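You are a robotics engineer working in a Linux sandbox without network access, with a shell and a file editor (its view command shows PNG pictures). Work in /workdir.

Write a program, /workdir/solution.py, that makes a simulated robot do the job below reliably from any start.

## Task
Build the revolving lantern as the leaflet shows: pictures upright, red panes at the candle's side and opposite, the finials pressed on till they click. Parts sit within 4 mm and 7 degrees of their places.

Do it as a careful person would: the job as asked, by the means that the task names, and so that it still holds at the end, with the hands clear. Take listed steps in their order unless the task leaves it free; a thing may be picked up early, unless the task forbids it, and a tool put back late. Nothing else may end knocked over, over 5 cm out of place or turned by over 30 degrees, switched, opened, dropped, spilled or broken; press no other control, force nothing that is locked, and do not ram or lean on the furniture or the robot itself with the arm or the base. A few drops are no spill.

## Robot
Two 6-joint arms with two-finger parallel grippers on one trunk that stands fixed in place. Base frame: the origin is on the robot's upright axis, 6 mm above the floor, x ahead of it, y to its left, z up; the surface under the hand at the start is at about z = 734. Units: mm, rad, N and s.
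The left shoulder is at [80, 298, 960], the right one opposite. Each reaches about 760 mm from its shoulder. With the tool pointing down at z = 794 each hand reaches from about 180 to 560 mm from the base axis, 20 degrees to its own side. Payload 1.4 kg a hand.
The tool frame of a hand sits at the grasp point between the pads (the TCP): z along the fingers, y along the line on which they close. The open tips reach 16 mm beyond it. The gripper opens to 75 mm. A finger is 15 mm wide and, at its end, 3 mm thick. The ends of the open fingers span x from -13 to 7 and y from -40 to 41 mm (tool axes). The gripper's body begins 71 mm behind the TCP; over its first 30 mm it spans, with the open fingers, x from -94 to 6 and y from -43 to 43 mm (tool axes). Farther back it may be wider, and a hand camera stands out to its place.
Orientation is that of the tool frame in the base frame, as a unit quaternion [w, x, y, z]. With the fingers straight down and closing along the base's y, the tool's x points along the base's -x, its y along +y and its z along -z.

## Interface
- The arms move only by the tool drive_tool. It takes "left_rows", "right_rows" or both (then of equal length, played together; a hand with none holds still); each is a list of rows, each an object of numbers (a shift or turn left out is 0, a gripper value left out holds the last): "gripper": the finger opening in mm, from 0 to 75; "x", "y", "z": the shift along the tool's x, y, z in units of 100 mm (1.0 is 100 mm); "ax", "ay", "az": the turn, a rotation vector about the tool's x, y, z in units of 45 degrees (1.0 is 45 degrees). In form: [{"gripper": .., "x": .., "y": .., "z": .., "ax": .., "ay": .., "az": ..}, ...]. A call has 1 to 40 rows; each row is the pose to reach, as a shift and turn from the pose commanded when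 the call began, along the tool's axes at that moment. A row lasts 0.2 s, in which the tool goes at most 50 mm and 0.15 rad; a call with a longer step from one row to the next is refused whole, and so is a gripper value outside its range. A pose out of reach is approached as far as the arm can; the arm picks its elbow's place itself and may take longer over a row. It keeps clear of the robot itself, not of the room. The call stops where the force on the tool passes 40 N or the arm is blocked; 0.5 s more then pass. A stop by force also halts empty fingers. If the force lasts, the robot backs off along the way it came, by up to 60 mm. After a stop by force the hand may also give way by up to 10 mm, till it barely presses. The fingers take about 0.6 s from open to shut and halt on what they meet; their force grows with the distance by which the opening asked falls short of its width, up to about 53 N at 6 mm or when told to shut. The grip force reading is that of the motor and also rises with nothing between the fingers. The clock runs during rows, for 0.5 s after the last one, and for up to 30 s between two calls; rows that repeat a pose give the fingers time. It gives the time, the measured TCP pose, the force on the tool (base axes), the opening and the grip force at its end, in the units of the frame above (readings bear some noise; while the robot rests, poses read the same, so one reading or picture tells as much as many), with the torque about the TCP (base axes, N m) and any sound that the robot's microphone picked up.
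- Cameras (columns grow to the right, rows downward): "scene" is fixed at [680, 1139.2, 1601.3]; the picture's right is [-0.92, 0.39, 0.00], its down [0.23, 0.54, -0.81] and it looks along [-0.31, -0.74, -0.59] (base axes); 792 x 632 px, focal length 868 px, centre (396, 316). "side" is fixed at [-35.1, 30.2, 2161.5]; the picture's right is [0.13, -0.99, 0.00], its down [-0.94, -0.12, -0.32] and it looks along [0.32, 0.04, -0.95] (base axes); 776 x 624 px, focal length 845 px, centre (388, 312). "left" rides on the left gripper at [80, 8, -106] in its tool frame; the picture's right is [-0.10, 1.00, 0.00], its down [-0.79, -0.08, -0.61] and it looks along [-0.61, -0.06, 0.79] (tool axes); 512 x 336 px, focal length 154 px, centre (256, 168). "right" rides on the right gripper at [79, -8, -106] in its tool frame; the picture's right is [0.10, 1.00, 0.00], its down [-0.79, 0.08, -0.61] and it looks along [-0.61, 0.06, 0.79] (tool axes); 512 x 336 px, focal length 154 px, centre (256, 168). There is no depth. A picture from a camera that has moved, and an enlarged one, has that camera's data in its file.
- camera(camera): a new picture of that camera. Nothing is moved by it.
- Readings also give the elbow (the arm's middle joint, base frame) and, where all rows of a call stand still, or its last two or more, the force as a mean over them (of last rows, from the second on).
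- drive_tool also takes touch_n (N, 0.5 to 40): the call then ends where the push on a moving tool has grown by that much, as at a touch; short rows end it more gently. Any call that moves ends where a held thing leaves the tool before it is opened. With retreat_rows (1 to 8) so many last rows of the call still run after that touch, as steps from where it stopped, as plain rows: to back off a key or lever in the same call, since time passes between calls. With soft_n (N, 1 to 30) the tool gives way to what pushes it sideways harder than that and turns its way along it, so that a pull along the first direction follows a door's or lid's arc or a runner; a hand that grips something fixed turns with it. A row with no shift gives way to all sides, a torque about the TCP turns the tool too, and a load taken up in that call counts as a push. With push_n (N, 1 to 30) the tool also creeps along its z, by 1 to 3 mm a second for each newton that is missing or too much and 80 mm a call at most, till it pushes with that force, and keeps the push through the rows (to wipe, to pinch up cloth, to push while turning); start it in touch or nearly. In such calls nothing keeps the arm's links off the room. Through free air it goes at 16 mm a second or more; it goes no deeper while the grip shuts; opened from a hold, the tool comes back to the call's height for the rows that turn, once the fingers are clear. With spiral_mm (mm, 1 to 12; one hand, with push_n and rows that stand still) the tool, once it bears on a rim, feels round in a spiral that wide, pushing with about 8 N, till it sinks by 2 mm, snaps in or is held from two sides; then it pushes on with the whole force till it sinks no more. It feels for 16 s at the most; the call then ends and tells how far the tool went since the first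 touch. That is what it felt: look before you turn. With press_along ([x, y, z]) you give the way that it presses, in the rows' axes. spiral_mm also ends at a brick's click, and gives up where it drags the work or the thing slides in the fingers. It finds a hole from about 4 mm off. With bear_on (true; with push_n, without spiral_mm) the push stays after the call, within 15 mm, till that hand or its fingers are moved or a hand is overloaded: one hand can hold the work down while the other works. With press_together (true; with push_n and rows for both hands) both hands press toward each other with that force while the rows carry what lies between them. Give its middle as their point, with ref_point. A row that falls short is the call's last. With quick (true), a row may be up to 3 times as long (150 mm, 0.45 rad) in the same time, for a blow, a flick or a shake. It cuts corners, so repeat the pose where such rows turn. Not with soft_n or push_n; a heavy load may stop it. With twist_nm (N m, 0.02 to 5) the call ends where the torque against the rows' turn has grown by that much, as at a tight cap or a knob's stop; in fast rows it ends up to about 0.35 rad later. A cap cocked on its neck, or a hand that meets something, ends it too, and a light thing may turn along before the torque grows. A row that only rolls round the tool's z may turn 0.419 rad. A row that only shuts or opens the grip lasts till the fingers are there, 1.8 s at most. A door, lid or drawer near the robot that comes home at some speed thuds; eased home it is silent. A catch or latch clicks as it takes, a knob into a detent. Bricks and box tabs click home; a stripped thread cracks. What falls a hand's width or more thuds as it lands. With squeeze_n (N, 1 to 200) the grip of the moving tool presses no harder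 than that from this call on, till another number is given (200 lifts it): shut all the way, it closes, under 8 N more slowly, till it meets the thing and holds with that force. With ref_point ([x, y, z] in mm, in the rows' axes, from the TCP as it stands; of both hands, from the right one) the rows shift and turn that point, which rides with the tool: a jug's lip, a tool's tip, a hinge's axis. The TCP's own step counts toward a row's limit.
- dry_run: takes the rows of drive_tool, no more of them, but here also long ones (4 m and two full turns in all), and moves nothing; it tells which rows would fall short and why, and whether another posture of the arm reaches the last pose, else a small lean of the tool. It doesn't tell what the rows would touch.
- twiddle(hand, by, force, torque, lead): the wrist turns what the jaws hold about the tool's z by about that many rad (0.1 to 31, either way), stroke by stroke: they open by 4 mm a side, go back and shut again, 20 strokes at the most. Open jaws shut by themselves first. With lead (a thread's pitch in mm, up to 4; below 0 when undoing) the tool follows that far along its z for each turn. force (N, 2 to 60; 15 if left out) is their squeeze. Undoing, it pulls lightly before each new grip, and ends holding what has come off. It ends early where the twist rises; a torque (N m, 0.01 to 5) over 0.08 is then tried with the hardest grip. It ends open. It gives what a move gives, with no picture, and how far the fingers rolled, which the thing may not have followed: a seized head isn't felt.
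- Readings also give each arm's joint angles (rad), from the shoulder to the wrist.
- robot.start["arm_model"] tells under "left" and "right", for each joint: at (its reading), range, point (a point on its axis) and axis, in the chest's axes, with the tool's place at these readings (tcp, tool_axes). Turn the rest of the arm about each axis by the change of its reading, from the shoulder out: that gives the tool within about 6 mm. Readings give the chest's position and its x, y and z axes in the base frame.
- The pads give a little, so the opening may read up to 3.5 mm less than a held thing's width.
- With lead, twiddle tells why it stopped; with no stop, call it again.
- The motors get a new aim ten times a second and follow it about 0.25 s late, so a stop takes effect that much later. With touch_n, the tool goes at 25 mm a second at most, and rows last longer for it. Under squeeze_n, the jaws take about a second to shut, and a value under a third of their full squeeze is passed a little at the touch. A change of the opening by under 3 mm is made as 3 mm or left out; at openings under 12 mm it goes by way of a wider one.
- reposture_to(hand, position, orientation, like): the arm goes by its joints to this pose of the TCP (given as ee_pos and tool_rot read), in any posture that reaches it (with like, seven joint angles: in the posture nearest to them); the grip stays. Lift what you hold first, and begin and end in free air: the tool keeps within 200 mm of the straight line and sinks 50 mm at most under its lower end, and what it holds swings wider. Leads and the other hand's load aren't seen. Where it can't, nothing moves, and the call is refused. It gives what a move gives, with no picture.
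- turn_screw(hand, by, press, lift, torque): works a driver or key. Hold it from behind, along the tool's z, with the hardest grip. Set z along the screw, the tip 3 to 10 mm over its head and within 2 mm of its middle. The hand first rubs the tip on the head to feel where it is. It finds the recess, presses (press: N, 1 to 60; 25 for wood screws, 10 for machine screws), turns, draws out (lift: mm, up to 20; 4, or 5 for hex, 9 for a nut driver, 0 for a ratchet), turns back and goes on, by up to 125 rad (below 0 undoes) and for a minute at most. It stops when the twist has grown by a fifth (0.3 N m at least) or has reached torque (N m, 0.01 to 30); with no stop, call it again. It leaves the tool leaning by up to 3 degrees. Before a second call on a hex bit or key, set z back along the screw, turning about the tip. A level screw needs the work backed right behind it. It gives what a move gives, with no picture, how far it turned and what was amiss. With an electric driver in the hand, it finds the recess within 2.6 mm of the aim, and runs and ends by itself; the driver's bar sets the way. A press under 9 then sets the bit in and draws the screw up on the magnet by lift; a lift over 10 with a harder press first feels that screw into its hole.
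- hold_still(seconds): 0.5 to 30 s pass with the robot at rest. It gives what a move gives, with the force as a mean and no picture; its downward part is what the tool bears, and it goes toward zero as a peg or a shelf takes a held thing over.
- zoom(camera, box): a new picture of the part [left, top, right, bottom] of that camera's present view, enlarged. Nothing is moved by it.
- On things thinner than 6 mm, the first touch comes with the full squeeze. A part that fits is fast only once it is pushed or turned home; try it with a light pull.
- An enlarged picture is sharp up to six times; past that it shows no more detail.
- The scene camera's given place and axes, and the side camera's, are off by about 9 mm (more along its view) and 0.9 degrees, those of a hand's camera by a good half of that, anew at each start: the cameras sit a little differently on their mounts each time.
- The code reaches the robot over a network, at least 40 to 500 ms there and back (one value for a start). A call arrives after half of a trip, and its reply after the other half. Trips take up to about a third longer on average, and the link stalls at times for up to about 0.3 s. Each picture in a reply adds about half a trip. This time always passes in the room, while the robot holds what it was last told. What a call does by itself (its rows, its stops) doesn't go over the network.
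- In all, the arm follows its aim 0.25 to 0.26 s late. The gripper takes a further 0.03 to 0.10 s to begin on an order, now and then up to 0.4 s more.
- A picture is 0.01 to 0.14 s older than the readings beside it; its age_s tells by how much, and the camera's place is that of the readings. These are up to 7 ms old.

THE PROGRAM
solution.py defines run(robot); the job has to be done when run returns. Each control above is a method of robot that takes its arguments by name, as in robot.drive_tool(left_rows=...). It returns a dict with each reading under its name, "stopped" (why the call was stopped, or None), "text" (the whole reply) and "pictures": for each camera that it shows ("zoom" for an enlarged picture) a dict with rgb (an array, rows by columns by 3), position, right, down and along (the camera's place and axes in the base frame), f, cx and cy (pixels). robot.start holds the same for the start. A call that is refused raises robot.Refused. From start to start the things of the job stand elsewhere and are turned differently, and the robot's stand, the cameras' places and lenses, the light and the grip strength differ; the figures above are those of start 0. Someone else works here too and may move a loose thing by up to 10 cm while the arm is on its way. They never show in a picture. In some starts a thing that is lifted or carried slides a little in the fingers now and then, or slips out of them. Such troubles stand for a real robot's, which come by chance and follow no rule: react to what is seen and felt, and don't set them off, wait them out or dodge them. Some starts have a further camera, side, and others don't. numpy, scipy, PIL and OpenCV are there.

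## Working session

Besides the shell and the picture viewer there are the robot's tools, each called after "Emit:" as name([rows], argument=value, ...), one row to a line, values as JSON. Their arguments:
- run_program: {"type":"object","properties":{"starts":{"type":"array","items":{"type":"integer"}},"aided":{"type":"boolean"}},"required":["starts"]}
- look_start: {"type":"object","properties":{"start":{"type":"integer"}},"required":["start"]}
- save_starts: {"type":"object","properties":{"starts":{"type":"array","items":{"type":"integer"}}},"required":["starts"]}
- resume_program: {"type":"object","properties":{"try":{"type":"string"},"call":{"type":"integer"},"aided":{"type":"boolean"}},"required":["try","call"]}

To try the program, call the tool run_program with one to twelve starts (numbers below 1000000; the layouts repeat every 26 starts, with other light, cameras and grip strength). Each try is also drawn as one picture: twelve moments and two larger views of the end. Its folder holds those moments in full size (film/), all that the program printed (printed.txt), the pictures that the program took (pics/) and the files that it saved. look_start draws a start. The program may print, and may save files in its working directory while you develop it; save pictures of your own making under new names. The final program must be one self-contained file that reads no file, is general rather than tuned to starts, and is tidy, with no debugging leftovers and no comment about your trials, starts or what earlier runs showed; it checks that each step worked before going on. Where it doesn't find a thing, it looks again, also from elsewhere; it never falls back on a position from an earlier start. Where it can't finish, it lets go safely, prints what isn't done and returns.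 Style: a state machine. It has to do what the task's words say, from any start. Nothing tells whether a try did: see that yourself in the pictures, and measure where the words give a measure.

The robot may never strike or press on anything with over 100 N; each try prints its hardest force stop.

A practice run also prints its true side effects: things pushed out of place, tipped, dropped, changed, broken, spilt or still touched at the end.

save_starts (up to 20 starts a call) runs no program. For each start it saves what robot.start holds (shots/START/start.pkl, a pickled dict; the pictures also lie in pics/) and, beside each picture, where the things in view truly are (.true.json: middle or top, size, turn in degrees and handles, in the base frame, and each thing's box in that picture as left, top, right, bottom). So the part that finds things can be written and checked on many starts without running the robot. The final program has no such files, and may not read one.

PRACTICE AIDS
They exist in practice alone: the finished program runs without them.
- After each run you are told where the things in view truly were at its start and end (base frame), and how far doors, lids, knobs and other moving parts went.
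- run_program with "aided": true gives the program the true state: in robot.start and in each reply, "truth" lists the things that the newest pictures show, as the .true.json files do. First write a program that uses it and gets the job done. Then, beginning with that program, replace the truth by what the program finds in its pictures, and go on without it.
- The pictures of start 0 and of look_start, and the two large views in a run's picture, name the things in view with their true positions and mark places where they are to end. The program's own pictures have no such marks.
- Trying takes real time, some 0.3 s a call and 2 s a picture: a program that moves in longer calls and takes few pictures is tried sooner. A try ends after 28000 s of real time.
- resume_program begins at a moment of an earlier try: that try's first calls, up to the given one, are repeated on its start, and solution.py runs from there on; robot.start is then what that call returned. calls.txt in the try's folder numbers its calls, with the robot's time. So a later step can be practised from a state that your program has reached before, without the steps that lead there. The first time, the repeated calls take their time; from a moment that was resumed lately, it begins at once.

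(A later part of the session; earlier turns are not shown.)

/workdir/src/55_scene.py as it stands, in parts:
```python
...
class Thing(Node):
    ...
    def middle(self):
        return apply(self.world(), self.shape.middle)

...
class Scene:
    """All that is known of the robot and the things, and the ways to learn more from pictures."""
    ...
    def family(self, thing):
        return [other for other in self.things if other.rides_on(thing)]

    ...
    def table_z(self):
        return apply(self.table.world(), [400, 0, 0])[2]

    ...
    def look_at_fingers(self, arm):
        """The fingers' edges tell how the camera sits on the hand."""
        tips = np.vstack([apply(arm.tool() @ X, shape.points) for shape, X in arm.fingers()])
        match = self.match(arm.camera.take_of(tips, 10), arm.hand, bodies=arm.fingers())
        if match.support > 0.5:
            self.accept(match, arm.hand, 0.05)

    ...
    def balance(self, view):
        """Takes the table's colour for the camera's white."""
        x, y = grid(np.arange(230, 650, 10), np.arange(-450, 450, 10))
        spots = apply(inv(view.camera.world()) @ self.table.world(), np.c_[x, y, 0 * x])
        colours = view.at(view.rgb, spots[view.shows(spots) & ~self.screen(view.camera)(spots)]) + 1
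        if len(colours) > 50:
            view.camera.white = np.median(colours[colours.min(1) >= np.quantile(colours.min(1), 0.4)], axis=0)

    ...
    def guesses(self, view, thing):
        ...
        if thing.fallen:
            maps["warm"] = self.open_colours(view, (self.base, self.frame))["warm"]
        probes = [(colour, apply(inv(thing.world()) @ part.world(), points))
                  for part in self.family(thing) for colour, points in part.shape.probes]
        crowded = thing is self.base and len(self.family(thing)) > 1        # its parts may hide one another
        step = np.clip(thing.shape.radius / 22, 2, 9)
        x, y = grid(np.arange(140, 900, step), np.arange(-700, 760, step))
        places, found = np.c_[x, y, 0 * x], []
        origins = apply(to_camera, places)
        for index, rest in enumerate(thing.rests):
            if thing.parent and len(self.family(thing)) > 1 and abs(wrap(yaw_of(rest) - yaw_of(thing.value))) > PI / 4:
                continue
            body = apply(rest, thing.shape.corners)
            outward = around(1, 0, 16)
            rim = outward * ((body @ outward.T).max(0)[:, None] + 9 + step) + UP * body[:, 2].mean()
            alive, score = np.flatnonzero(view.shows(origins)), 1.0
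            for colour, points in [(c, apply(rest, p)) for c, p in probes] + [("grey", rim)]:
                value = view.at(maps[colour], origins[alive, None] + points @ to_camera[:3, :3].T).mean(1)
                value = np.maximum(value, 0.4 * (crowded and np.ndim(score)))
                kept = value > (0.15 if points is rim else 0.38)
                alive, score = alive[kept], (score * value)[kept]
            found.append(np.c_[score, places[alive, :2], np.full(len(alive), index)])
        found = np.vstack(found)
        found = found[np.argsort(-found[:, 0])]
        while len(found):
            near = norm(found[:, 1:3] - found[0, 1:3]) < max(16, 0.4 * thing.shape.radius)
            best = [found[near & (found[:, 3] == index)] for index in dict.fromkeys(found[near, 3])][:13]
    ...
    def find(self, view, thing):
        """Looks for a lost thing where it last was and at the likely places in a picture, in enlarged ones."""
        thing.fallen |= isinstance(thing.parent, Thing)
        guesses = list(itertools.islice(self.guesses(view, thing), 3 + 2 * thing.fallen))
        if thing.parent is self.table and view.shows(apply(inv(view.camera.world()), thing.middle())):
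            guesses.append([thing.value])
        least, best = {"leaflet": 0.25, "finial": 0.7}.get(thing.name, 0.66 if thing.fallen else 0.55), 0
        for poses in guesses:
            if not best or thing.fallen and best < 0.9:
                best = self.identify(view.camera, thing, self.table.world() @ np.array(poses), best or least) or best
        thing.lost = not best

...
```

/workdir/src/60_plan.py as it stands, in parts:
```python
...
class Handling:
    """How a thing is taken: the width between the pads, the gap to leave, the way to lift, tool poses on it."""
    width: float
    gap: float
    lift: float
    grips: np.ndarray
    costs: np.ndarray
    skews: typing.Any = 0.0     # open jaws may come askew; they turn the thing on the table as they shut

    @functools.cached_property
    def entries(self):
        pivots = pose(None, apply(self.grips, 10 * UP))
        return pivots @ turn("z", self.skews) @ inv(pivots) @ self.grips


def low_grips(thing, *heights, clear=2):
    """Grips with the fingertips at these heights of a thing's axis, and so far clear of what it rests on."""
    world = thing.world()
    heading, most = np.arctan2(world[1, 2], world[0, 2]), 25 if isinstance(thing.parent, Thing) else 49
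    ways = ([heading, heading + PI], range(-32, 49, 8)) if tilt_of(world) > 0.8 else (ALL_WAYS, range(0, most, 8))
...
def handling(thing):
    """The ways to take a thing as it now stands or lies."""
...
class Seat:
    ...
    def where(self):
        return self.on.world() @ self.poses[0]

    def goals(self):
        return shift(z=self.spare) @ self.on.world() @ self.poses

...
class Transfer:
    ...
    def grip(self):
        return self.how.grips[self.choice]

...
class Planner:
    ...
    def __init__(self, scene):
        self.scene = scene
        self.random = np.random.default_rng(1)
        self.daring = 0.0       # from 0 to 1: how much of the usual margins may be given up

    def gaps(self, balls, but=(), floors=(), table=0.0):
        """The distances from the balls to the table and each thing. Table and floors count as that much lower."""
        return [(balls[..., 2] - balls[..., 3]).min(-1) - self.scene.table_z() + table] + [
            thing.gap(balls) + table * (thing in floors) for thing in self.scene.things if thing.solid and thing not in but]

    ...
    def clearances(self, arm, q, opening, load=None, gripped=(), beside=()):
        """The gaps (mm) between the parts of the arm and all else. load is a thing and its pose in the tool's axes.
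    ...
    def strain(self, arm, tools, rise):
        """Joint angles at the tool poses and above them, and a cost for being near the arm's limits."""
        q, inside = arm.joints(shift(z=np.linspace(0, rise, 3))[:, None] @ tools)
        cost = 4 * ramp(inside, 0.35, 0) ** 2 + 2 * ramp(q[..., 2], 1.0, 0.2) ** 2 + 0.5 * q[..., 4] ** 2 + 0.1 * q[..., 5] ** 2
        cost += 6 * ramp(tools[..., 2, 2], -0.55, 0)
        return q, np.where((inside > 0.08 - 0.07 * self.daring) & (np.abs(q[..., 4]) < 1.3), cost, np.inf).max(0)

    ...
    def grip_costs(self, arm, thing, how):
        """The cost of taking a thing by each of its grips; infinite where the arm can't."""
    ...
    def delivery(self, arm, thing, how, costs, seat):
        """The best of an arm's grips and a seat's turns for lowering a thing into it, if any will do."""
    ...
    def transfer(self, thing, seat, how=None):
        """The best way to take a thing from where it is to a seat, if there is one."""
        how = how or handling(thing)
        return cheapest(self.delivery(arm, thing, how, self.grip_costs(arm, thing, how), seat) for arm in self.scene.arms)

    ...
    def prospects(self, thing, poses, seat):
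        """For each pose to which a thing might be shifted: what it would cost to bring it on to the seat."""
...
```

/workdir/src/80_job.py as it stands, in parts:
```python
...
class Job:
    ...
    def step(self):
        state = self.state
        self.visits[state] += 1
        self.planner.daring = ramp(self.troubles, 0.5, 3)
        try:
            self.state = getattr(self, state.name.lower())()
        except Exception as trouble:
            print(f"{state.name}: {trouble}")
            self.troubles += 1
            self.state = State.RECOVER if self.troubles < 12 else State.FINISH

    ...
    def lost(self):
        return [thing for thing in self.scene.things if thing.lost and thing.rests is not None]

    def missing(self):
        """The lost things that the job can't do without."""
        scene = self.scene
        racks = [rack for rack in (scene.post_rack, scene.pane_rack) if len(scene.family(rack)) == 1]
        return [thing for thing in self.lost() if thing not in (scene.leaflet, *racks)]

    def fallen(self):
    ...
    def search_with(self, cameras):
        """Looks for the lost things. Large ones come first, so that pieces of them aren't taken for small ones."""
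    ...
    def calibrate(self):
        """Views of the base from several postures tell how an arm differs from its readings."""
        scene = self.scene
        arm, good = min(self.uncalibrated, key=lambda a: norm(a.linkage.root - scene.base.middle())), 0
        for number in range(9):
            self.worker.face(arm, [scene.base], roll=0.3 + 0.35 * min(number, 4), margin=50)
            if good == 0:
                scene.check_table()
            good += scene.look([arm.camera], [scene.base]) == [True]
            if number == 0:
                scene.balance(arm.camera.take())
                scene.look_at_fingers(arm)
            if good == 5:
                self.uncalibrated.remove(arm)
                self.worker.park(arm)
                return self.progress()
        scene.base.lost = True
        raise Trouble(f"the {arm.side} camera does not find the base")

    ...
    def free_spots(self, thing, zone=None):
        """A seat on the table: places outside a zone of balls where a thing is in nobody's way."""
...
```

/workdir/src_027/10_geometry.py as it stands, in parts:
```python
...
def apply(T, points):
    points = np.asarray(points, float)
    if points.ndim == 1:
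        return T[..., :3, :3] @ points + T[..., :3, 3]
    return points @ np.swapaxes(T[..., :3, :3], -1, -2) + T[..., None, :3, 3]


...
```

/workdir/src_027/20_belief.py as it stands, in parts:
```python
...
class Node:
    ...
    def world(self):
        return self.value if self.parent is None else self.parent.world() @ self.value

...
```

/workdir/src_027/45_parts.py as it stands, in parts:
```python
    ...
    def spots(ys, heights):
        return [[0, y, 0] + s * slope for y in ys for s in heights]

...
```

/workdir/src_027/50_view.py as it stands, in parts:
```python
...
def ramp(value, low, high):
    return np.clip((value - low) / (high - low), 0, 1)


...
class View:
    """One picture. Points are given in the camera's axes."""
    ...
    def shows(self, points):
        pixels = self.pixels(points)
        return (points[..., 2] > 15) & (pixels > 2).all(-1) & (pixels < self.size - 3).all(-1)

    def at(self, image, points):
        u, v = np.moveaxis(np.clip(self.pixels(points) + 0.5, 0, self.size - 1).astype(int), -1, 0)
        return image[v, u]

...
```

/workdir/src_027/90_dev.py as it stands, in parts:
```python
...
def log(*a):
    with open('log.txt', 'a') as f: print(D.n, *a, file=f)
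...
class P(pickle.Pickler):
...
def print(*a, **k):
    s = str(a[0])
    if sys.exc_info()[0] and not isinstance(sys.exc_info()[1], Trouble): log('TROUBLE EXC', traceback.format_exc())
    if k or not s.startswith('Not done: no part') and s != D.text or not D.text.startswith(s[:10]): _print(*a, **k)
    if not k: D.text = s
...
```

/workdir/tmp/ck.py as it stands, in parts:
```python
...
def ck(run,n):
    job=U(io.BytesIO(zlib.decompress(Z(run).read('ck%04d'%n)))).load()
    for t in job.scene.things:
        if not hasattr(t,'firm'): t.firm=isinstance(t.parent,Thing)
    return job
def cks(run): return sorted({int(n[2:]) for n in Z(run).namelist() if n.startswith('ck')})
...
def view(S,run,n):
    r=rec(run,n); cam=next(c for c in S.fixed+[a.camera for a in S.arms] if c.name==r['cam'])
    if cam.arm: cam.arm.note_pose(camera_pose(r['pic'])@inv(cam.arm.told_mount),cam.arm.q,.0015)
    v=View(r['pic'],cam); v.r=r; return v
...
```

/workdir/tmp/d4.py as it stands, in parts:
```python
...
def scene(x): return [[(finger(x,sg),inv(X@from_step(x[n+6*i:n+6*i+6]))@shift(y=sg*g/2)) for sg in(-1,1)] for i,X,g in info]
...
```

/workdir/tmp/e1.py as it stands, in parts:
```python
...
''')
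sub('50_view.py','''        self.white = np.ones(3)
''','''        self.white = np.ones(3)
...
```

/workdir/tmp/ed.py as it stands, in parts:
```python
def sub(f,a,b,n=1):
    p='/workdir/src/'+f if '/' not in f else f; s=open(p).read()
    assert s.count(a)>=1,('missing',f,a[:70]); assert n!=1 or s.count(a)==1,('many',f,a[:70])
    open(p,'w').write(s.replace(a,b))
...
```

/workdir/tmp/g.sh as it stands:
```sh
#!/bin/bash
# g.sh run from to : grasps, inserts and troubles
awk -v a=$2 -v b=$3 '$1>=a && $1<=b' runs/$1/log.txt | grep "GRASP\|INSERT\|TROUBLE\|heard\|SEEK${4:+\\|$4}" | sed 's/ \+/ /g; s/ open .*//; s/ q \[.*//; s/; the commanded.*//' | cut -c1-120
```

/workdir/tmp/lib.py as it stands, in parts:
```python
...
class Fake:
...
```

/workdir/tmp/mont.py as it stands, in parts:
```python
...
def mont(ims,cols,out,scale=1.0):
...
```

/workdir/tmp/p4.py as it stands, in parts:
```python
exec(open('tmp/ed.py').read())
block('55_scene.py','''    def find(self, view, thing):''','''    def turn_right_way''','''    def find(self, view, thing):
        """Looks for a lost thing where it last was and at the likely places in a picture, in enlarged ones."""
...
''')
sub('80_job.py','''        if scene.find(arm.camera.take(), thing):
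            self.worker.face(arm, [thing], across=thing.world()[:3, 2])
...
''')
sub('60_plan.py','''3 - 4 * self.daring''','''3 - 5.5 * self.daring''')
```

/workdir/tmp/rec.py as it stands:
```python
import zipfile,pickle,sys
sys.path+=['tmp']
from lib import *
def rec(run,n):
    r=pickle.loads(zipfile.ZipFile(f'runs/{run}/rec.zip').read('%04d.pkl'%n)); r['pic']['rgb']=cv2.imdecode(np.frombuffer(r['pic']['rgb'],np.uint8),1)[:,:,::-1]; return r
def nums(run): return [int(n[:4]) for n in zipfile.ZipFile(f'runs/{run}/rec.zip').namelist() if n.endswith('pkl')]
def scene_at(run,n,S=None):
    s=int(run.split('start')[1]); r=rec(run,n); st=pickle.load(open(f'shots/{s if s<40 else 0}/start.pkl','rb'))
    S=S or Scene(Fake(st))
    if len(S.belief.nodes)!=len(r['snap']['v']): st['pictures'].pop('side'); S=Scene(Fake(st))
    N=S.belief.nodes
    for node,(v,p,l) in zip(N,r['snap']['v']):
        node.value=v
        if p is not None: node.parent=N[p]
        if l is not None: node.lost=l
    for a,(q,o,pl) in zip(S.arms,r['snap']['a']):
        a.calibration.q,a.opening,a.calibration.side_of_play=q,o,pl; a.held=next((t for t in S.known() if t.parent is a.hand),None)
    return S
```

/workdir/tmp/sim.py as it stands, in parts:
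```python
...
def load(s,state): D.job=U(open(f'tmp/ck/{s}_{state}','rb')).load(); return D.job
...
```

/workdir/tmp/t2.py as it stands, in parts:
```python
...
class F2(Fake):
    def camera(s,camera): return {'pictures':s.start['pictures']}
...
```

View /workdir/tmp/a.png

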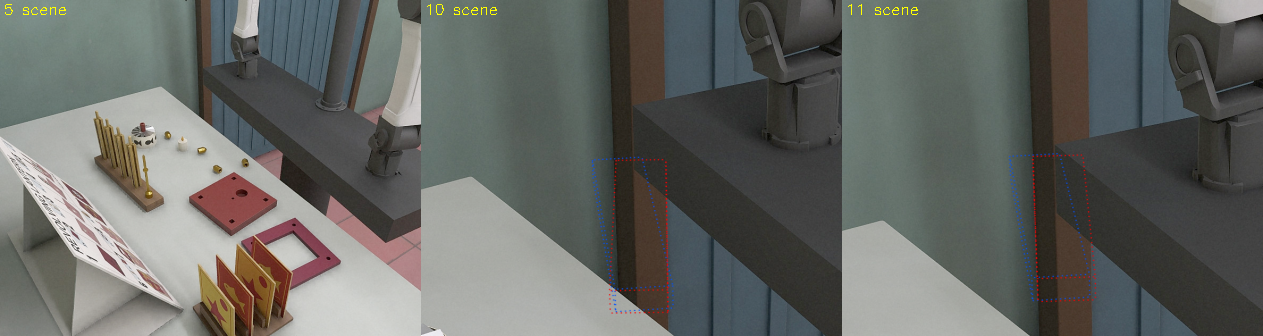

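```bash
cd /workdir && export OMP_NUM_THREADS=1; grep DROP runs/031_*/log.txt | cut -c15-130; n=$(grep DROP runs/031_start104/log.txt | tail -1 | cut -d' ' -f1); awk -v n=$n '$1>=n && $1<=n+75' runs/031_start104/log.txt | grep -v "stroke\|glide\|^[0-9]* *line" | cut -c1-100 | head -40
```

```text
104/log.txt:66 DROP candle from 24.0 {(463.0, 114.0, 14, 90)}
104/log.txt:98 DROP finial from 68.0 {(440.0, 283.0, 28, 86), (290.0, 78.0, 8, 88), (443.0, 62.0, 8, 88)}
106/log.txt:183 DROP finial from 56.0 {(244.0, 17.0, 11, 86), (267.0, 6.0, 11, 86), (328.0, -93.0, 11, 88)}
106/log.txt:307 DROP candle from 25.0 {(332.0, 30.0, 33, 43)}
109/log.txt:190 DROP vane wheel from 158.0 {(380.0, 33.0, 101, 0)}
111/log.txt:149 DROP base from 44.0 {(535.0, 238.0, 7, 0)}
111/log.txt:282 DROP spindle from 55.0 {(492.0, 5.0, 19, 77)}
111/log.txt:436 DROP post from 37.0 set()
113/log.txt:64 DROP finial from 59.0 {(431.0, 21.0, 9, 88), (336.0, -17.0, 12, 0), (383.0, -107.0, 9, 88)}
113/log.txt:186 DROP spindle from 37.0 {(133.0, 87.0, -634, 24)}
115/log.txt:67 DROP vane wheel from 108.0 {(454.0, 28.0, 53, 0)}
115/log.txt:324 DROP candle from 35.0 {(330.0, -3.0, 26, 0)}
118/log.txt:237 DROP post from 51.0 set()
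121/log.txt:174 DROP post from 288.0 {(642.0, -157.0, 6, 90)}
124/log.txt:256 DROP post from 236.0 {(541.0, -158.0, 8, 90)}
127/log.txt:84 DROP finial from 71.0 {(658.0, 109.0, 6, 86), (485.0, -117.0, 6, 88), (406.0, -142.0, 6, 88)}
127/log.txt:112 DROP base from 34.0 {(424.0, 133.0, 7, 0)}
127/log.txt:244 DROP post from 35.0 set()
98 DROP finial from 68.0 {(440.0, 283.0, 28, 86), (290.0, 78.0, 8, 88), (443.0, 62.0, 8, 88)}
98 TROUBLE forced drop
98 == RECOVER t=196 cpu=53
99   grip 0  F [ 0.1 -0.   0.1] open 0.0
99 == SEARCH t=198 cpu=53
105   identify side !fini:54/15/39.5* [ 0.  0. 13.]
106   identify side !fini:53/10/31.6* [ 0.  0. 13.]
107   identify side !fini:46/23/48.0* [ 0.  0. 13.]
108   identify side !fini:55/27/46.7* [ 0.  0. 13.]
109   identify side !fini:57/26/49.7* [ 0.  0. 13.]
114   identify scene !fini:54/24/49.9* [ 0. -0. 13.]
115   identify scene  [ 0. -0. 13.]
116   identify scene !fini:48/14/15.8* [ 0. -0. 13.]
117   identify scene !fini:56/5/22.3* [ 0. -0. 13.]
118   identify scene !fini:55/28/46.6* [ 0. -0. 13.]
124   identify right  [ 0. -0. 13.]
125   identify right  [ 0. -0. 13.]
126   identify right  [ 0. -0. 13.]
127   identify right !fini:55/6/15.5* [ 0. -0. 13.]
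128   identify right  [ 0. -0. 13.]
132   identify right !fini:58/8/16.4* [ 0. -0. 13.]
133   identify right !fini:63/7/26.9* [ 0. -0. 13.]
134   identify right !fini:69/9/22.5* [ 0. -0. 13.]
135   identify right !fini:60/9/24.6* [ 0. -0. 13.]
136   identify right !fini:67/11/27.5* [ 0. -0. 13.]
143   identify left fini:73/5/6.8* [206.6 354.2 744.4]
144   identify left !fini:57/0/4.1* [206.6 354.2 744.4]
145   identify left !fini:50/0/4.6* [206.6 354.2 744.4]
146   identify left !fini:72/2/14.3* [206.6 354.2 744.4]
147   identify left  [206.6 354.2 744.4]
147 == INSPECT t=263 cpu=90
147 == EXAMINE t=263 cpu=90
150   identify left !fini:63/10/28.4* [206.6 354.2 744.4]
151   identify left !fini:57/1/7.5* [206.6 354.2 744.4]
152   identify left !fini:60/7/21.8* [206.6 354.2 744.4]
153   identify left !fini:56/6/25.2* [206.6 354.2 744.4]
154   identify left !fini:64/7/26.5* [206.6 354.2 744.4]
155   identify left !fini:58/2/14.9 [206.6 354.2 744.4]
155 TROUBLE the finial is not where it seemed to lie
155 == RECOVER t=277 cpu=98
```

```bash
cd /workdir && export OMP_NUM_THREADS=1; python3 tmp/show.py 031_start104 3 105 106 114 134 143 150
```

```text
(no output)
```

View /workdir/tmp/a.png

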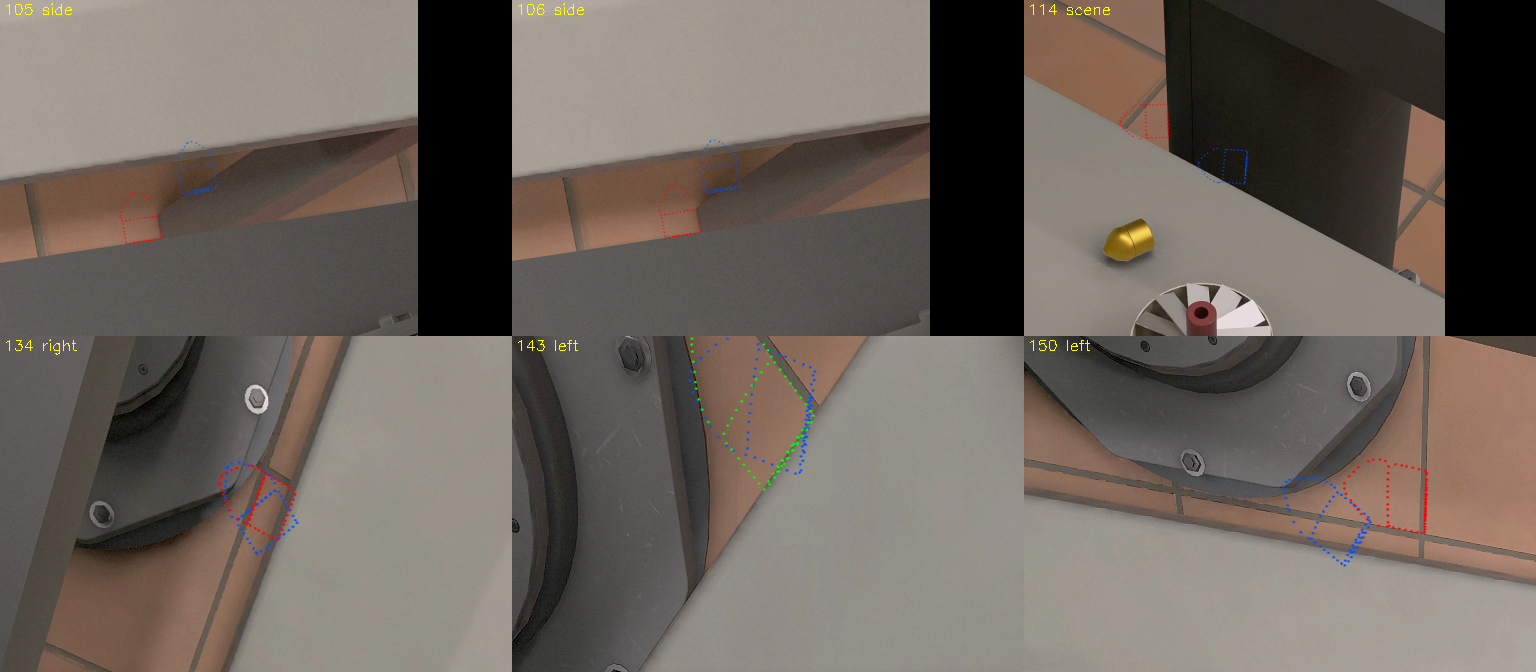

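```bash
cd /workdir && export OMP_NUM_THREADS=1; cat > tmp/q2.py <<'EOF'
exec(open('tmp/ck.py').read())
np.set_printoptions(linewidth=200,suppress=True,precision=2)
for run in sys.argv[1:]:
    job=ck(run,cks(run)[-2]); S=job.scene; P=job.planner; t=[p for p in S.posts if p.parent is S.table][0]; t.lost=False
    print(t.middle(), t.world()[:3,2], 'rack',S.post_rack.middle(), 'leaf',S.leaflet.world()[:3,3])
    how=handling(t); P.daring=1
    for arm in S.arms:
        q,c=P.strain(arm,t.world()@how.entries,how.lift); u=np.flatnonzero(np.isfinite(c)); print(arm.side,len(c),len(u), np.isfinite(P.grip_costs(arm,t,how)).sum())
        if not len(u): continue
        G=np.array(P.clearances(arm,q[:,u],how.width+how.gap,gripped=[t])).min(1)
        sol=[x for x in S.things if x.solid]
        names=['b:table']+['b:'+n.name for n in sol]+['self','f:table']+['f:'+n.name for n in sol if n is not t]+['trunk']
        for k in np.argsort(-G.min(0))[:3]:
            T=t.world()@how.grips[u[k]]; print('  ',how.grips[u[k]][:3,3], how.grips[u[k]][2,2].round(2), 'cost %.1f'%c[u[k]], [(names[i],float(round(G[i,k],1))) for i in np.argsort(G[:,k])[:2]])
    seat=[s for s in job.lantern.posts if not s.part][0]; spots=job.free_spots(t); print('seat',seat.where()[:3,3],'spots',len(spots.poses))
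    pr=P.prospects(t,spots.goals(),seat); print('prospects',np.sort(pr)[:3], 'move', P.transfer(t,spots) is not None)
    for arm in S.arms:
        d=P.delivery(arm,t,how,how.costs.copy(),seat); print(arm.side, d and (d.cost, d.grip[:3,3], d.grip[2,2]))
EOF
python3 tmp/q2.py 031_start121 031_start124
```

```text
[ 640.2  -157.9   745.05] [ 0.19  0.98 -0.  ] rack [ 546.4  -259.    747.16] leaf [673.66 -83.44 736.12]
left 198 0 0
right 198 22 0
   [-11.29   1.82  65.93] 0.41 cost 1.4 [('f:leaflet', -3.5), ('f:post rack', -3.0)]
   [-11.07   1.69  99.7 ] 0.53 cost 1.4 [('f:leaflet', -3.5), ('f:post rack', -0.7)]
   [-9.69  1.33 97.56] 0.74 cost 0.6 [('f:leaflet', -3.5), ('f:post rack', -3.4)]
seat [341.76 -37.57 742.32] spots 144
prospects [2.91 2.93 2.95] move False
left (np.float64(3.982379469248448), array([-10.53,  -1.52, 111.42]), np.float64(-0.6424888983904035))
right (np.float64(1.6525559246575647), array([ -9.78,   0.  , 110.3 ]), np.float64(-0.529588590248331))
[ 535.18 -161.69  751.73] [-0.15 -0.99  0.  ] rack [ 484.39 -206.78  753.88] leaf [579.4   -3.49 742.58]
left 198 2 0
   [-9.66 -1.34 62.58] 0.74 cost 2.8 [('f:leaflet', -3.5), ('f:post rack', -3.5)]
   [-11.82  -1.69  64.71] 0.53 cost 5.8 [('f:leaflet', -12.5), ('f:post rack', -6.8)]
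right 198 128 0
   [-11.56   1.9  130.77] -0.28 cost 0.6 [('f:leaflet', -2.5), ('f:post rack', -2.5)]
   [-11.82   1.81 132.08] -0.41 cost 0.5 [('f:post rack', -3.3), ('f:leaflet', -2.5)]
   [ -9.78  -0.   109.07] -0.41 cost 0.4 [('f:leaflet', -3.5), ('f:post rack', -3.5)]
seat [304.3    3.68 748.83] spots 24
prospects [5.49 5.58 6.13] move False
left (np.float64(3.111902595955784), array([ -8.35,  -0.  , 134.43]), np.float64(-0.6433819761786906))
right (np.float64(1.5727477756050703), array([ -9.72,  -0.  , 110.31]), np.float64(-0.5305773112896458))
```

```bash
cd /workdir && export OMP_NUM_THREADS=1; for r in 111 113 118 127; do grep "leaf" runs/031_start$r/log.txt | head -4; done; grep -h "identify side leaf" runs/023_start{59,61,54}/log.txt runs/027_start{92,101}/log.txt; cat tmp/t2.py; cat tmp/lib.py; bash tmp/g.sh 031_start118 0 140 "identify.*base"; bash tmp/g.sh 031_start111 240 290 "look.*rack"
```

```text
10   identify scene leaf:68/1/3.1* [827.9 132.6 864.5]
8   identify scene leaf:71/3/12.9* [682.1 220.6 867. ]
8   identify scene leaf:56/1/3.6* [768.7 163.1 860.2]
8   identify scene leaf:67/3/8.7* [813.7 231.5 879.7]
8   identify side leaf:81/9/7.8* [779.3 146.7 867.9]
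8   identify side leaf:77/13/22.5* [674.2 219.6 866. ]
8   identify side leaf:81/11/14.5* [717.8 193.7 866.2]
8   identify side leaf:76/9/9.7* [756.7 186.4 864.5]
8   identify side leaf:76/7/8.2* [778.3 218.6 862.4]
exec(open('tmp/lib.py').read())
class F2(Fake):
    def camera(s,camera): return {'pictures':s.start['pictures']}
    def zoom(s,camera,box):
        p=dict(s.start['pictures'][camera]); h,w=p['rgb'].shape[:2]; k=min(2,w/(box[2]-box[0]))
        p['rgb']=cv2.resize(p['rgb'][box[1]:box[3],box[0]:box[2]],None,fx=k,fy=k,interpolation=cv2.INTER_CUBIC); p['f']*=k; p['cx']=(p['cx']-box[0])*k; p['cy']=(p['cy']-box[1])*k
        return {'pictures':{'zoom':p}}
NM={'base':'lantern base','post':'lantern post','pane':'lantern pane','candle':'battery candle'}
bel=Scene.believable; notes=[]
def b2(S,m,t):
    r=bel(S,m,t); notes.append('%s%.0f/%.0f'%('' if r else '!',m.support*100,m.colour()*100)); return r
Scene.believable=b2
for s in map(int,sys.argv[1:]):
    st=pickle.load(open(f'shots/{s}/start.pkl','rb')); S=Scene(F2(st)); t0=time.time()
    tr=[t for f in glob.glob(f'shots/{s}/pics/*.true.json') for t in json.load(open(f))['things']]; out=[]
    for cam in S.fixed:
        v=cam.take(); S.balance(v); out.append('<'+cam.name+'>')
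        for t in S.things:
            if t.lost:
                notes.clear(); ok=S.find(v,t); u=S.family(t)[-1]
                e=[norm(u.middle()-x['centre']) for x in tr if x['name']==NM.get(u.name,u.name)]
                out.append(t.name[:3]+':'+','.join(notes)+('(%.0f)'%min(e) if ok and e else ''))
    print(s,' '.join(out),'LOST',[t.name for t in S.things if t.lost],'%.0fs'%(time.time()-t0),flush=True)
import sys,json,pickle,glob,time
sys.path+=['tmp']; from mont import mont
exec(compile(''.join(open(f).read() for f in sorted(glob.glob('src/[1-8][0-9]_*.py'))),'solution.py','exec'))
np.set_printoptions(linewidth=200,suppress=True,precision=2)
class Fake:
    def __init__(s,start): s.start=start
def overlay(view,matches,k=1):
    im=cv2.resize((255*(view.rgb[:,:,::-1]/255)**.7).astype(np.uint8),None,fx=k,fy=k)
    for m in matches:
        for T,c in ((m.expected,(255,0,0)),(m.pose,(0,255,0))):
            for p in (view.pixels(apply(T,m.outline(T)[0]))+.5)*k-.5: cv2.circle(im,tuple(np.round(p*16).astype(int).tolist()),9,c,-1,cv2.LINE_AA,4)
    return im
def true_pose(t):
    T=shift(*t['centre'])@turn('z',np.radians(t['yaw']))
    if t['name']=='finial' and t['tilt']>30: T=T@turn('y',-np.radians(t['tilt']))
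    return T@shift(z=-t['size'][2]/2)
def true_scene(s):
    st=pickle.load(open(f'shots/{s}/start.pkl','rb')); S=Scene(Fake(st))
    tr=list({(t['name'],tuple(t['centre'])):t for f in sorted(glob.glob(f'shots/{s}/pics/*.true.json'))[::-1] for t in json.load(open(f))['things']}.values())
    g=lambda n:[true_pose(t) for t in tr if t['name']==n]; z=g('lantern base')[0][2,3]; S.table.value=shift(z=z); sg=spread(.1,.001)
    for t,n in((S.base,'lantern base'),(S.frame,'top frame'),(S.wheel,'vane wheel'),(S.candle,'battery candle')): t.put(S.table,g(n)[0],sg)
    for t,T in zip(S.finials,g('finial')): t.put(S.table,T,sg)
    S.post_rack.put(S.table,g('spindle')[0]@shift(110,0,-8),sg); P=g('lantern pane'); T=P[0].copy(); T[:3,3]=np.mean(P,0)[:3,3]-8*UP; S.pane_rack.put(S.table,T,sg)
    return S
6 identify scene base:97/2/18.8* [458.2 86.3 743.7]
49 GRASP vane wheel left [341.6 -64.4 773.1] lean 30 cost 3.0
59 INSERT vane wheel a free spot [ 400. -140. 740.2] lean 30
67 GRASP finial left [245.8 -86.3 750. ] lean -8 cost 6.2
77 INSERT finial a free spot [280. 135. 749.5] lean -2
85 GRASP base left [459.7 87.6 750.1] lean 10 cost 0.2
87 identify left !base:13/7/16.6 [459.7 87.6 750.1]
89 identify left base:98/6/3.8* [534.9 65.6 750.1]
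89 TROUBLE the base is not where it was
90 GRASP base left [534.9 65.6 750.1] lean 10 cost 0.3
92 identify left base:99/0/0.6* [534.6 66.1 750.1]
101 TROUBLE stopped in row 5 (left hand): the held thing left the tool
107 identify scene base:90/0/2.4* [463.2 31. 749.6]
108 identify scene !base:88/24/48.7* [463.2 31. 749.6]
109 identify scene !base:89/24/49.6* [463.2 31. 749.6]
110 identify scene !base:87/21/44.0* [463.2 31. 749.6]
111 identify scene base:90/25/48.0* [463.2 30.8 749.5]
114 identify left base:92/0/3.9* [463. 31.4 749.3]
118 GRASP base right [463.4 31.4 749.9] lean 10 cost 0.1
121 identify right base:98/0/0.3* [463.1 31.4 749.9]
132 INSERT base the site [360. 0. 740.2] lean 9
247 GRASP spindle left [623.9 107.6 823. ] lean 40 cost 0.3
249 look 249 l !rack:41/4/18.5* !spin:36/14/10.6*
254 TROUBLE the post rack is not where it was
262 GRASP spindle left [609.3 95.4 823. ] lean 40 cost 0.3
264 look 264 l rack:76/0/0.4 spin:78/0/0.2
282 TROUBLE forced drop
285 SEEK False ['!spin:31/6/4.4'] [609.4 95.6 823.1]
287 look 287 r rack:85/2/1.8 post:82/0/0.1 post:73/0/0.2 post:74/0/0.1 post:74/0/0.1
289 SEEK False ['!spin:28/3/3.7'] [407.5 20.3 821.3]
```

```bash
cd /workdir && export OMP_NUM_THREADS=1; cat > tmp/p5.py <<'EOF'
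exec(open('tmp/ed.py').read())
sub('50_view.py','''    @functools.cached_property
    def lines(self):''','''    @functools.cached_property
    def table(self):
        """The pixels within the outline of the largest area that has the table's colour."""
        shades = np.log((cv2.blur(self.rgb, (3, 3)) + 1) / self.camera.white)
        like = ((np.abs(shades).max(2) < 0.4) & (np.ptp(shades, axis=2) < 0.12)).astype(np.uint8)
        areas = sorted(cv2.findContours(like, cv2.RETR_EXTERNAL, cv2.CHAIN_APPROX_SIMPLE)[0], key=cv2.contourArea)
        return cv2.fillPoly(0 * like, [cv2.convexHull(area) for area in areas[-1:]], 1)

    @functools.cached_property
    def lines(self):''')
sub('55_scene.py','''        origins = apply(to_camera, places)
''','''        origins = apply(to_camera, places)
        chances = view.shows(origins) * np.maximum(view.at(view.table, origins), 0 if thing.fallen else 0.4)
''')
sub('55_scene.py','''            alive, score = np.flatnonzero(view.shows(origins)), 1.0
            for colour, points in [(c, apply(rest, p)) for c, p in probes] + [("grey", rim)]:''','''            alive, score = np.flatnonzero(chances), chances[chances > 0]
            for number, (colour, points) in enumerate([(c, apply(rest, p)) for c, p in probes] + [("grey", rim)]):''')
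sub('55_scene.py','''(crowded and np.ndim(score))''','''(crowded and number > 0)''')
sub('55_scene.py','''{"leaflet": 0.25,''','''{"leaflet": 0.42,''')
sub('60_plan.py','''        self.daring = 0.0       # from 0 to 1: how much of the usual margins may be given up
''','''        self.daring = 0.0       # from 0 to 1: how much of the usual margins may be given up
        self.headroom = 0.0     # the height over the table that is left to things not yet found
''')
sub('60_plan.py','''.min(-1) - self.scene.table_z() + table] + [''','''.min(-1) - self.scene.table_z() - self.headroom + table] + [''')
sub('80_job.py','''        self.planner.daring = ramp(self.troubles, 0.5, 3)
''','''        self.planner.daring = ramp(self.troubles, 0.5, 3)
        self.planner.headroom = 150 * (self.site is None and (self.scene.post_rack.lost or self.scene.pane_rack.lost))
''')
sub('80_job.py','''        racks = [rack for rack in (scene.post_rack, scene.pane_rack) if len(scene.family(rack)) == 1]
        return [thing for thing in self.lost() if thing not in (scene.leaflet, *racks)]
''','''        fixtures = [scene.leaflet, scene.post_rack] + [scene.pane_rack] * (self.rack_home is None)
        return [thing for thing in self.lost() if thing not in fixtures or len(scene.family(thing)) > 1]
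''')
sub('80_job.py','''                scene.look_at_fingers(arm)
''','''                scene.look_at_fingers(arm)
            if good > 2:
                self.search_with([arm.camera])
''')
EOF
python3 tmp/p5.py; cat > tmp/q3.py <<'EOF'
exec(open('tmp/lib.py').read())
ims=[]
for s in range(0,40,2):
    st=pickle.load(open(f'shots/{s}/start.pkl','rb')); S=Scene(Fake(st))
    cam=(S.fixed+[a.camera for a in S.arms])[(s//2)%4 if s%3 else s//2%2]; v=cam.whole; S.balance(v)
    im=np.ascontiguousarray(v.rgb[:,:,::-1].astype(np.uint8)); cv2.drawContours(im,cv2.findContours(v.table,0,2)[0],-1,(0,255,0),4)
    ims.append(cv2.resize(im,(260,200),interpolation=cv2.INTER_AREA))
mont(ims,5,'tmp/a.png')
EOF
python3 tmp/q3.py
```

```text
(no output)
```

View /workdir/tmp/a.png

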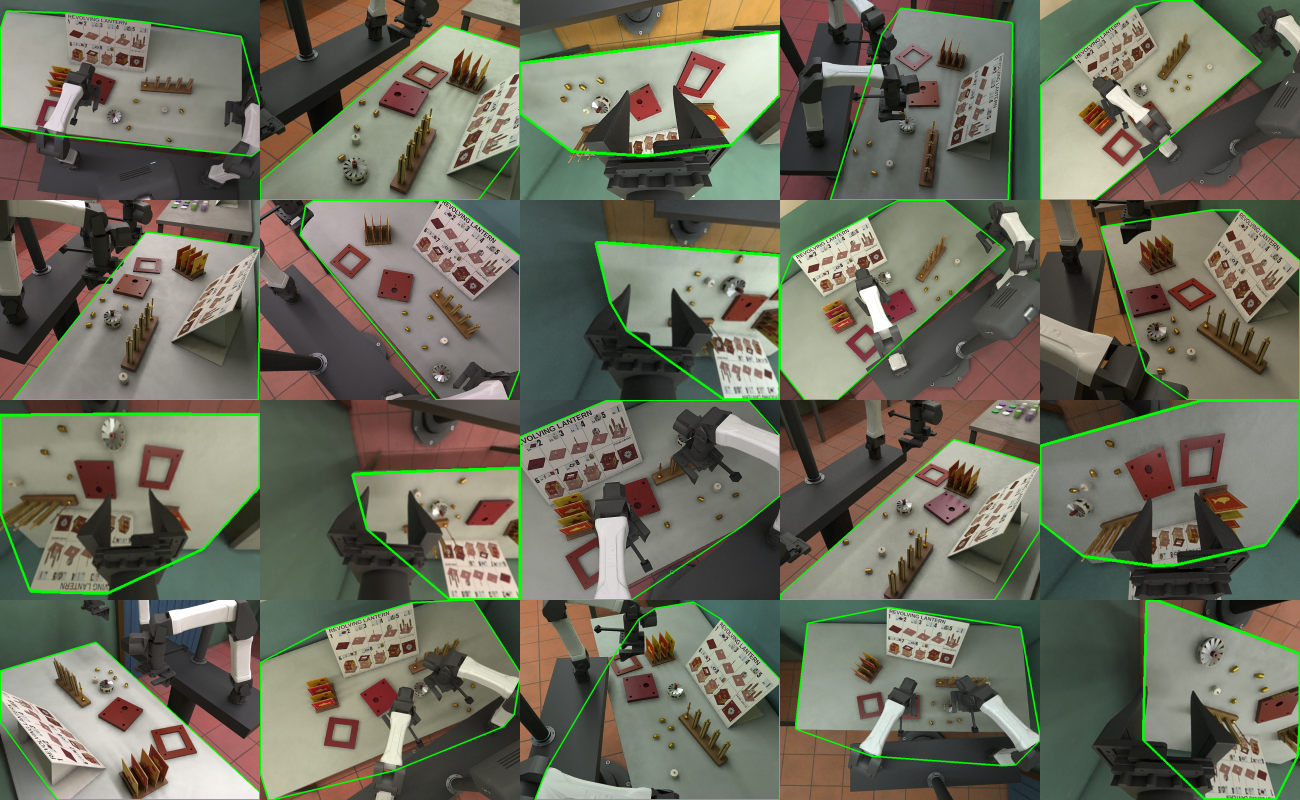

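```bash
cd /workdir && export OMP_NUM_THREADS=1; sed -i 's/if t.lost:$/if t.lost and t.rests is not None:/; s/ok=S.find(v,t); /S.find(v,t); ok=not t.lost; /; s/for cam in S.fixed:/for cam in S.fixed[int(os.environ.get("K",0)):]:/; 1a import os' tmp/t2.py; (K=1 python3 tmp/t2.py 0 2 4 6 8 10 12 14 16 18 20 22 > tmp/o1.txt 2>&1 &  K=1 python3 tmp/t2.py 24 26 28 30 32 34 36 38 1 3 5 7 > tmp/o2.txt 2>&1; wait); cat tmp/o1.txt tmp/o2.txt | sed 's/ fin:.*LOST/ LOST/' | cut -c1-190
```

```text
0 <scene> bas:88/95(16) top:99/100(15) lea:74/96 pos:69/100(20) pan:88/100(16) van:79/95(18) LOST ['outline', 'finial'] 20s
2 <scene> bas:98/100(15) top:100/100(14) lea:67/89 pos:86/100(13) pan:77/99(15) van:76/97(13) LOST ['outline', 'finial'] 21s
4 <scene> bas:97/93(6) top:100/97(10) lea:78/89 pos:84/100(4) pan:80/83(11) van:63/100(7) LOST ['outline'] 19s
6 <scene> bas:99/100(21) top:99/91(13) lea:80/92 pos:92/95(10) pan:84/86(12) van: LOST ['outline', 'vane wheel', 'finial'] 19s
8 <scene> bas:96/91(13) top:96/100(12) lea:80/89 pos:91/98(10) pan:87/79(10) van:78/97(10) LOST ['outline'] 14s
10 <scene> bas:98/97(7) top:93/92(5) lea:78/92 pos:85/100(6) pan:78/100(6) van:68/97(6) LOST ['outline'] 18s
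12 <scene> bas:97/100(20) top: lea:80/98 pos:88/100(29) pan:56/91(25) van:75/97(27) LOST ['outline', 'top frame', 'finial', 'candle'] 17s
14 <scene> bas:98/100(9) top:95/100(9) lea:83/96 pos:76/100(7) pan:80/97(9) van:70/97(9) LOST ['outline', 'finial'] 18s
16 <scene> bas:97/85(3) top:93/90(4) lea:69/84 pos:85/99(4) pan:76/99(5) van:82/97(3) LOST ['outline'] 16s
18 <scene> bas:96/100(11) top:100/100(8) lea:72/98 pos:87/100(4) pan:80/100(13) van:70/92(6) LOST ['outline', 'finial'] 17s
20 <scene> bas:94/100(6) top:100/100(6) lea:45/76 pos:89/100(6) pan:70/94(8) van:70/92(7) LOST ['outline'] 18s
22 <scene> bas:97/100(15) top:85/100(16) lea:75/98 pos:87/100(10) pan:56/69(430) van:68/100(10) LOST ['outline', 'candle'] 18s
24 <scene> bas:89/100(12) top:100/100(11) lea:79/97 pos:71/100(15) pan:90/99(13) van:75/97(16) LOST ['outline', 'finial', 'finial'] 18s
26 <scene> bas:95/97(18) top:93/100(18) lea:50/82 pos:84/100(16) pan:60/100(21) van:58/94(18) LOST ['outline'] 17s
28 <scene> bas:98/100(6) top:83/97(4) lea:80/96 pos:82/100(12) pan:92/98(2) van:78/97(13) LOST ['outline', 'finial'] 20s
30 <scene> bas:98/100(11) top:95/100(9) lea:77/97 pos:78/100(20) pan:86/95(7) van:81/97(15) LOST ['outline', 'finial'] 18s
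32 <scene> bas:98/99(13) top:99/75(10) lea:74/87 pos:88/100(9) pan:82/88(10) van:74/91(9) LOST ['outline'] 17s
34 <scene> bas:100/100(17) top:91/100(19) lea:77/92 pos:91/100(14) pan:79/100(19) van:80/96(17) LOST ['outline'] 16s
36 <scene> bas:94/100(19) top:97/100(16) lea:57/98 pos:76/100(21) pan:90/99(17) van: LOST ['outline', 'vane wheel', 'finial', 'finial'] 18s
38 <scene> bas:92/100(13) top:95/100(14) lea:76/97 pos:76/100(13) pan:93/89(13) van:85/96(12) LOST ['outline', 'finial', 'candle'] 18s
1 <scene> bas:97/100(5) top:99/100(4) lea:74/91 pos:91/100(5) pan:87/98(5) van:78/97(4) LOST ['outline', 'finial', 'candle'] 17s
3 <scene> bas:93/95(18) top:99/100(20) lea:74/95 pos:85/100(9) pan:72/99(16) van:66/96(12) LOST ['outline'] 17s
5 <scene> bas:98/100(4) top: lea:80/98 pos:87/100(8) pan:86/98(5) van:78/97(6) LOST ['outline', 'top frame', 'finial'] 16s
7 <scene> bas:96/100(12) top:100/100(11) lea:65/100 pos:90/100(9) pan:75/99(9) van: LOST ['outline', 'vane wheel'] 18s
```

```bash
cd /workdir && sed -i 's/0.66 if thing.fallen else 0.55/0.66 if thing.fallen else 0.6/' src/55_scene.py
./build.py dev && rm -rf src_032 && cp -r src src_032
```

```text
2871 lines
```

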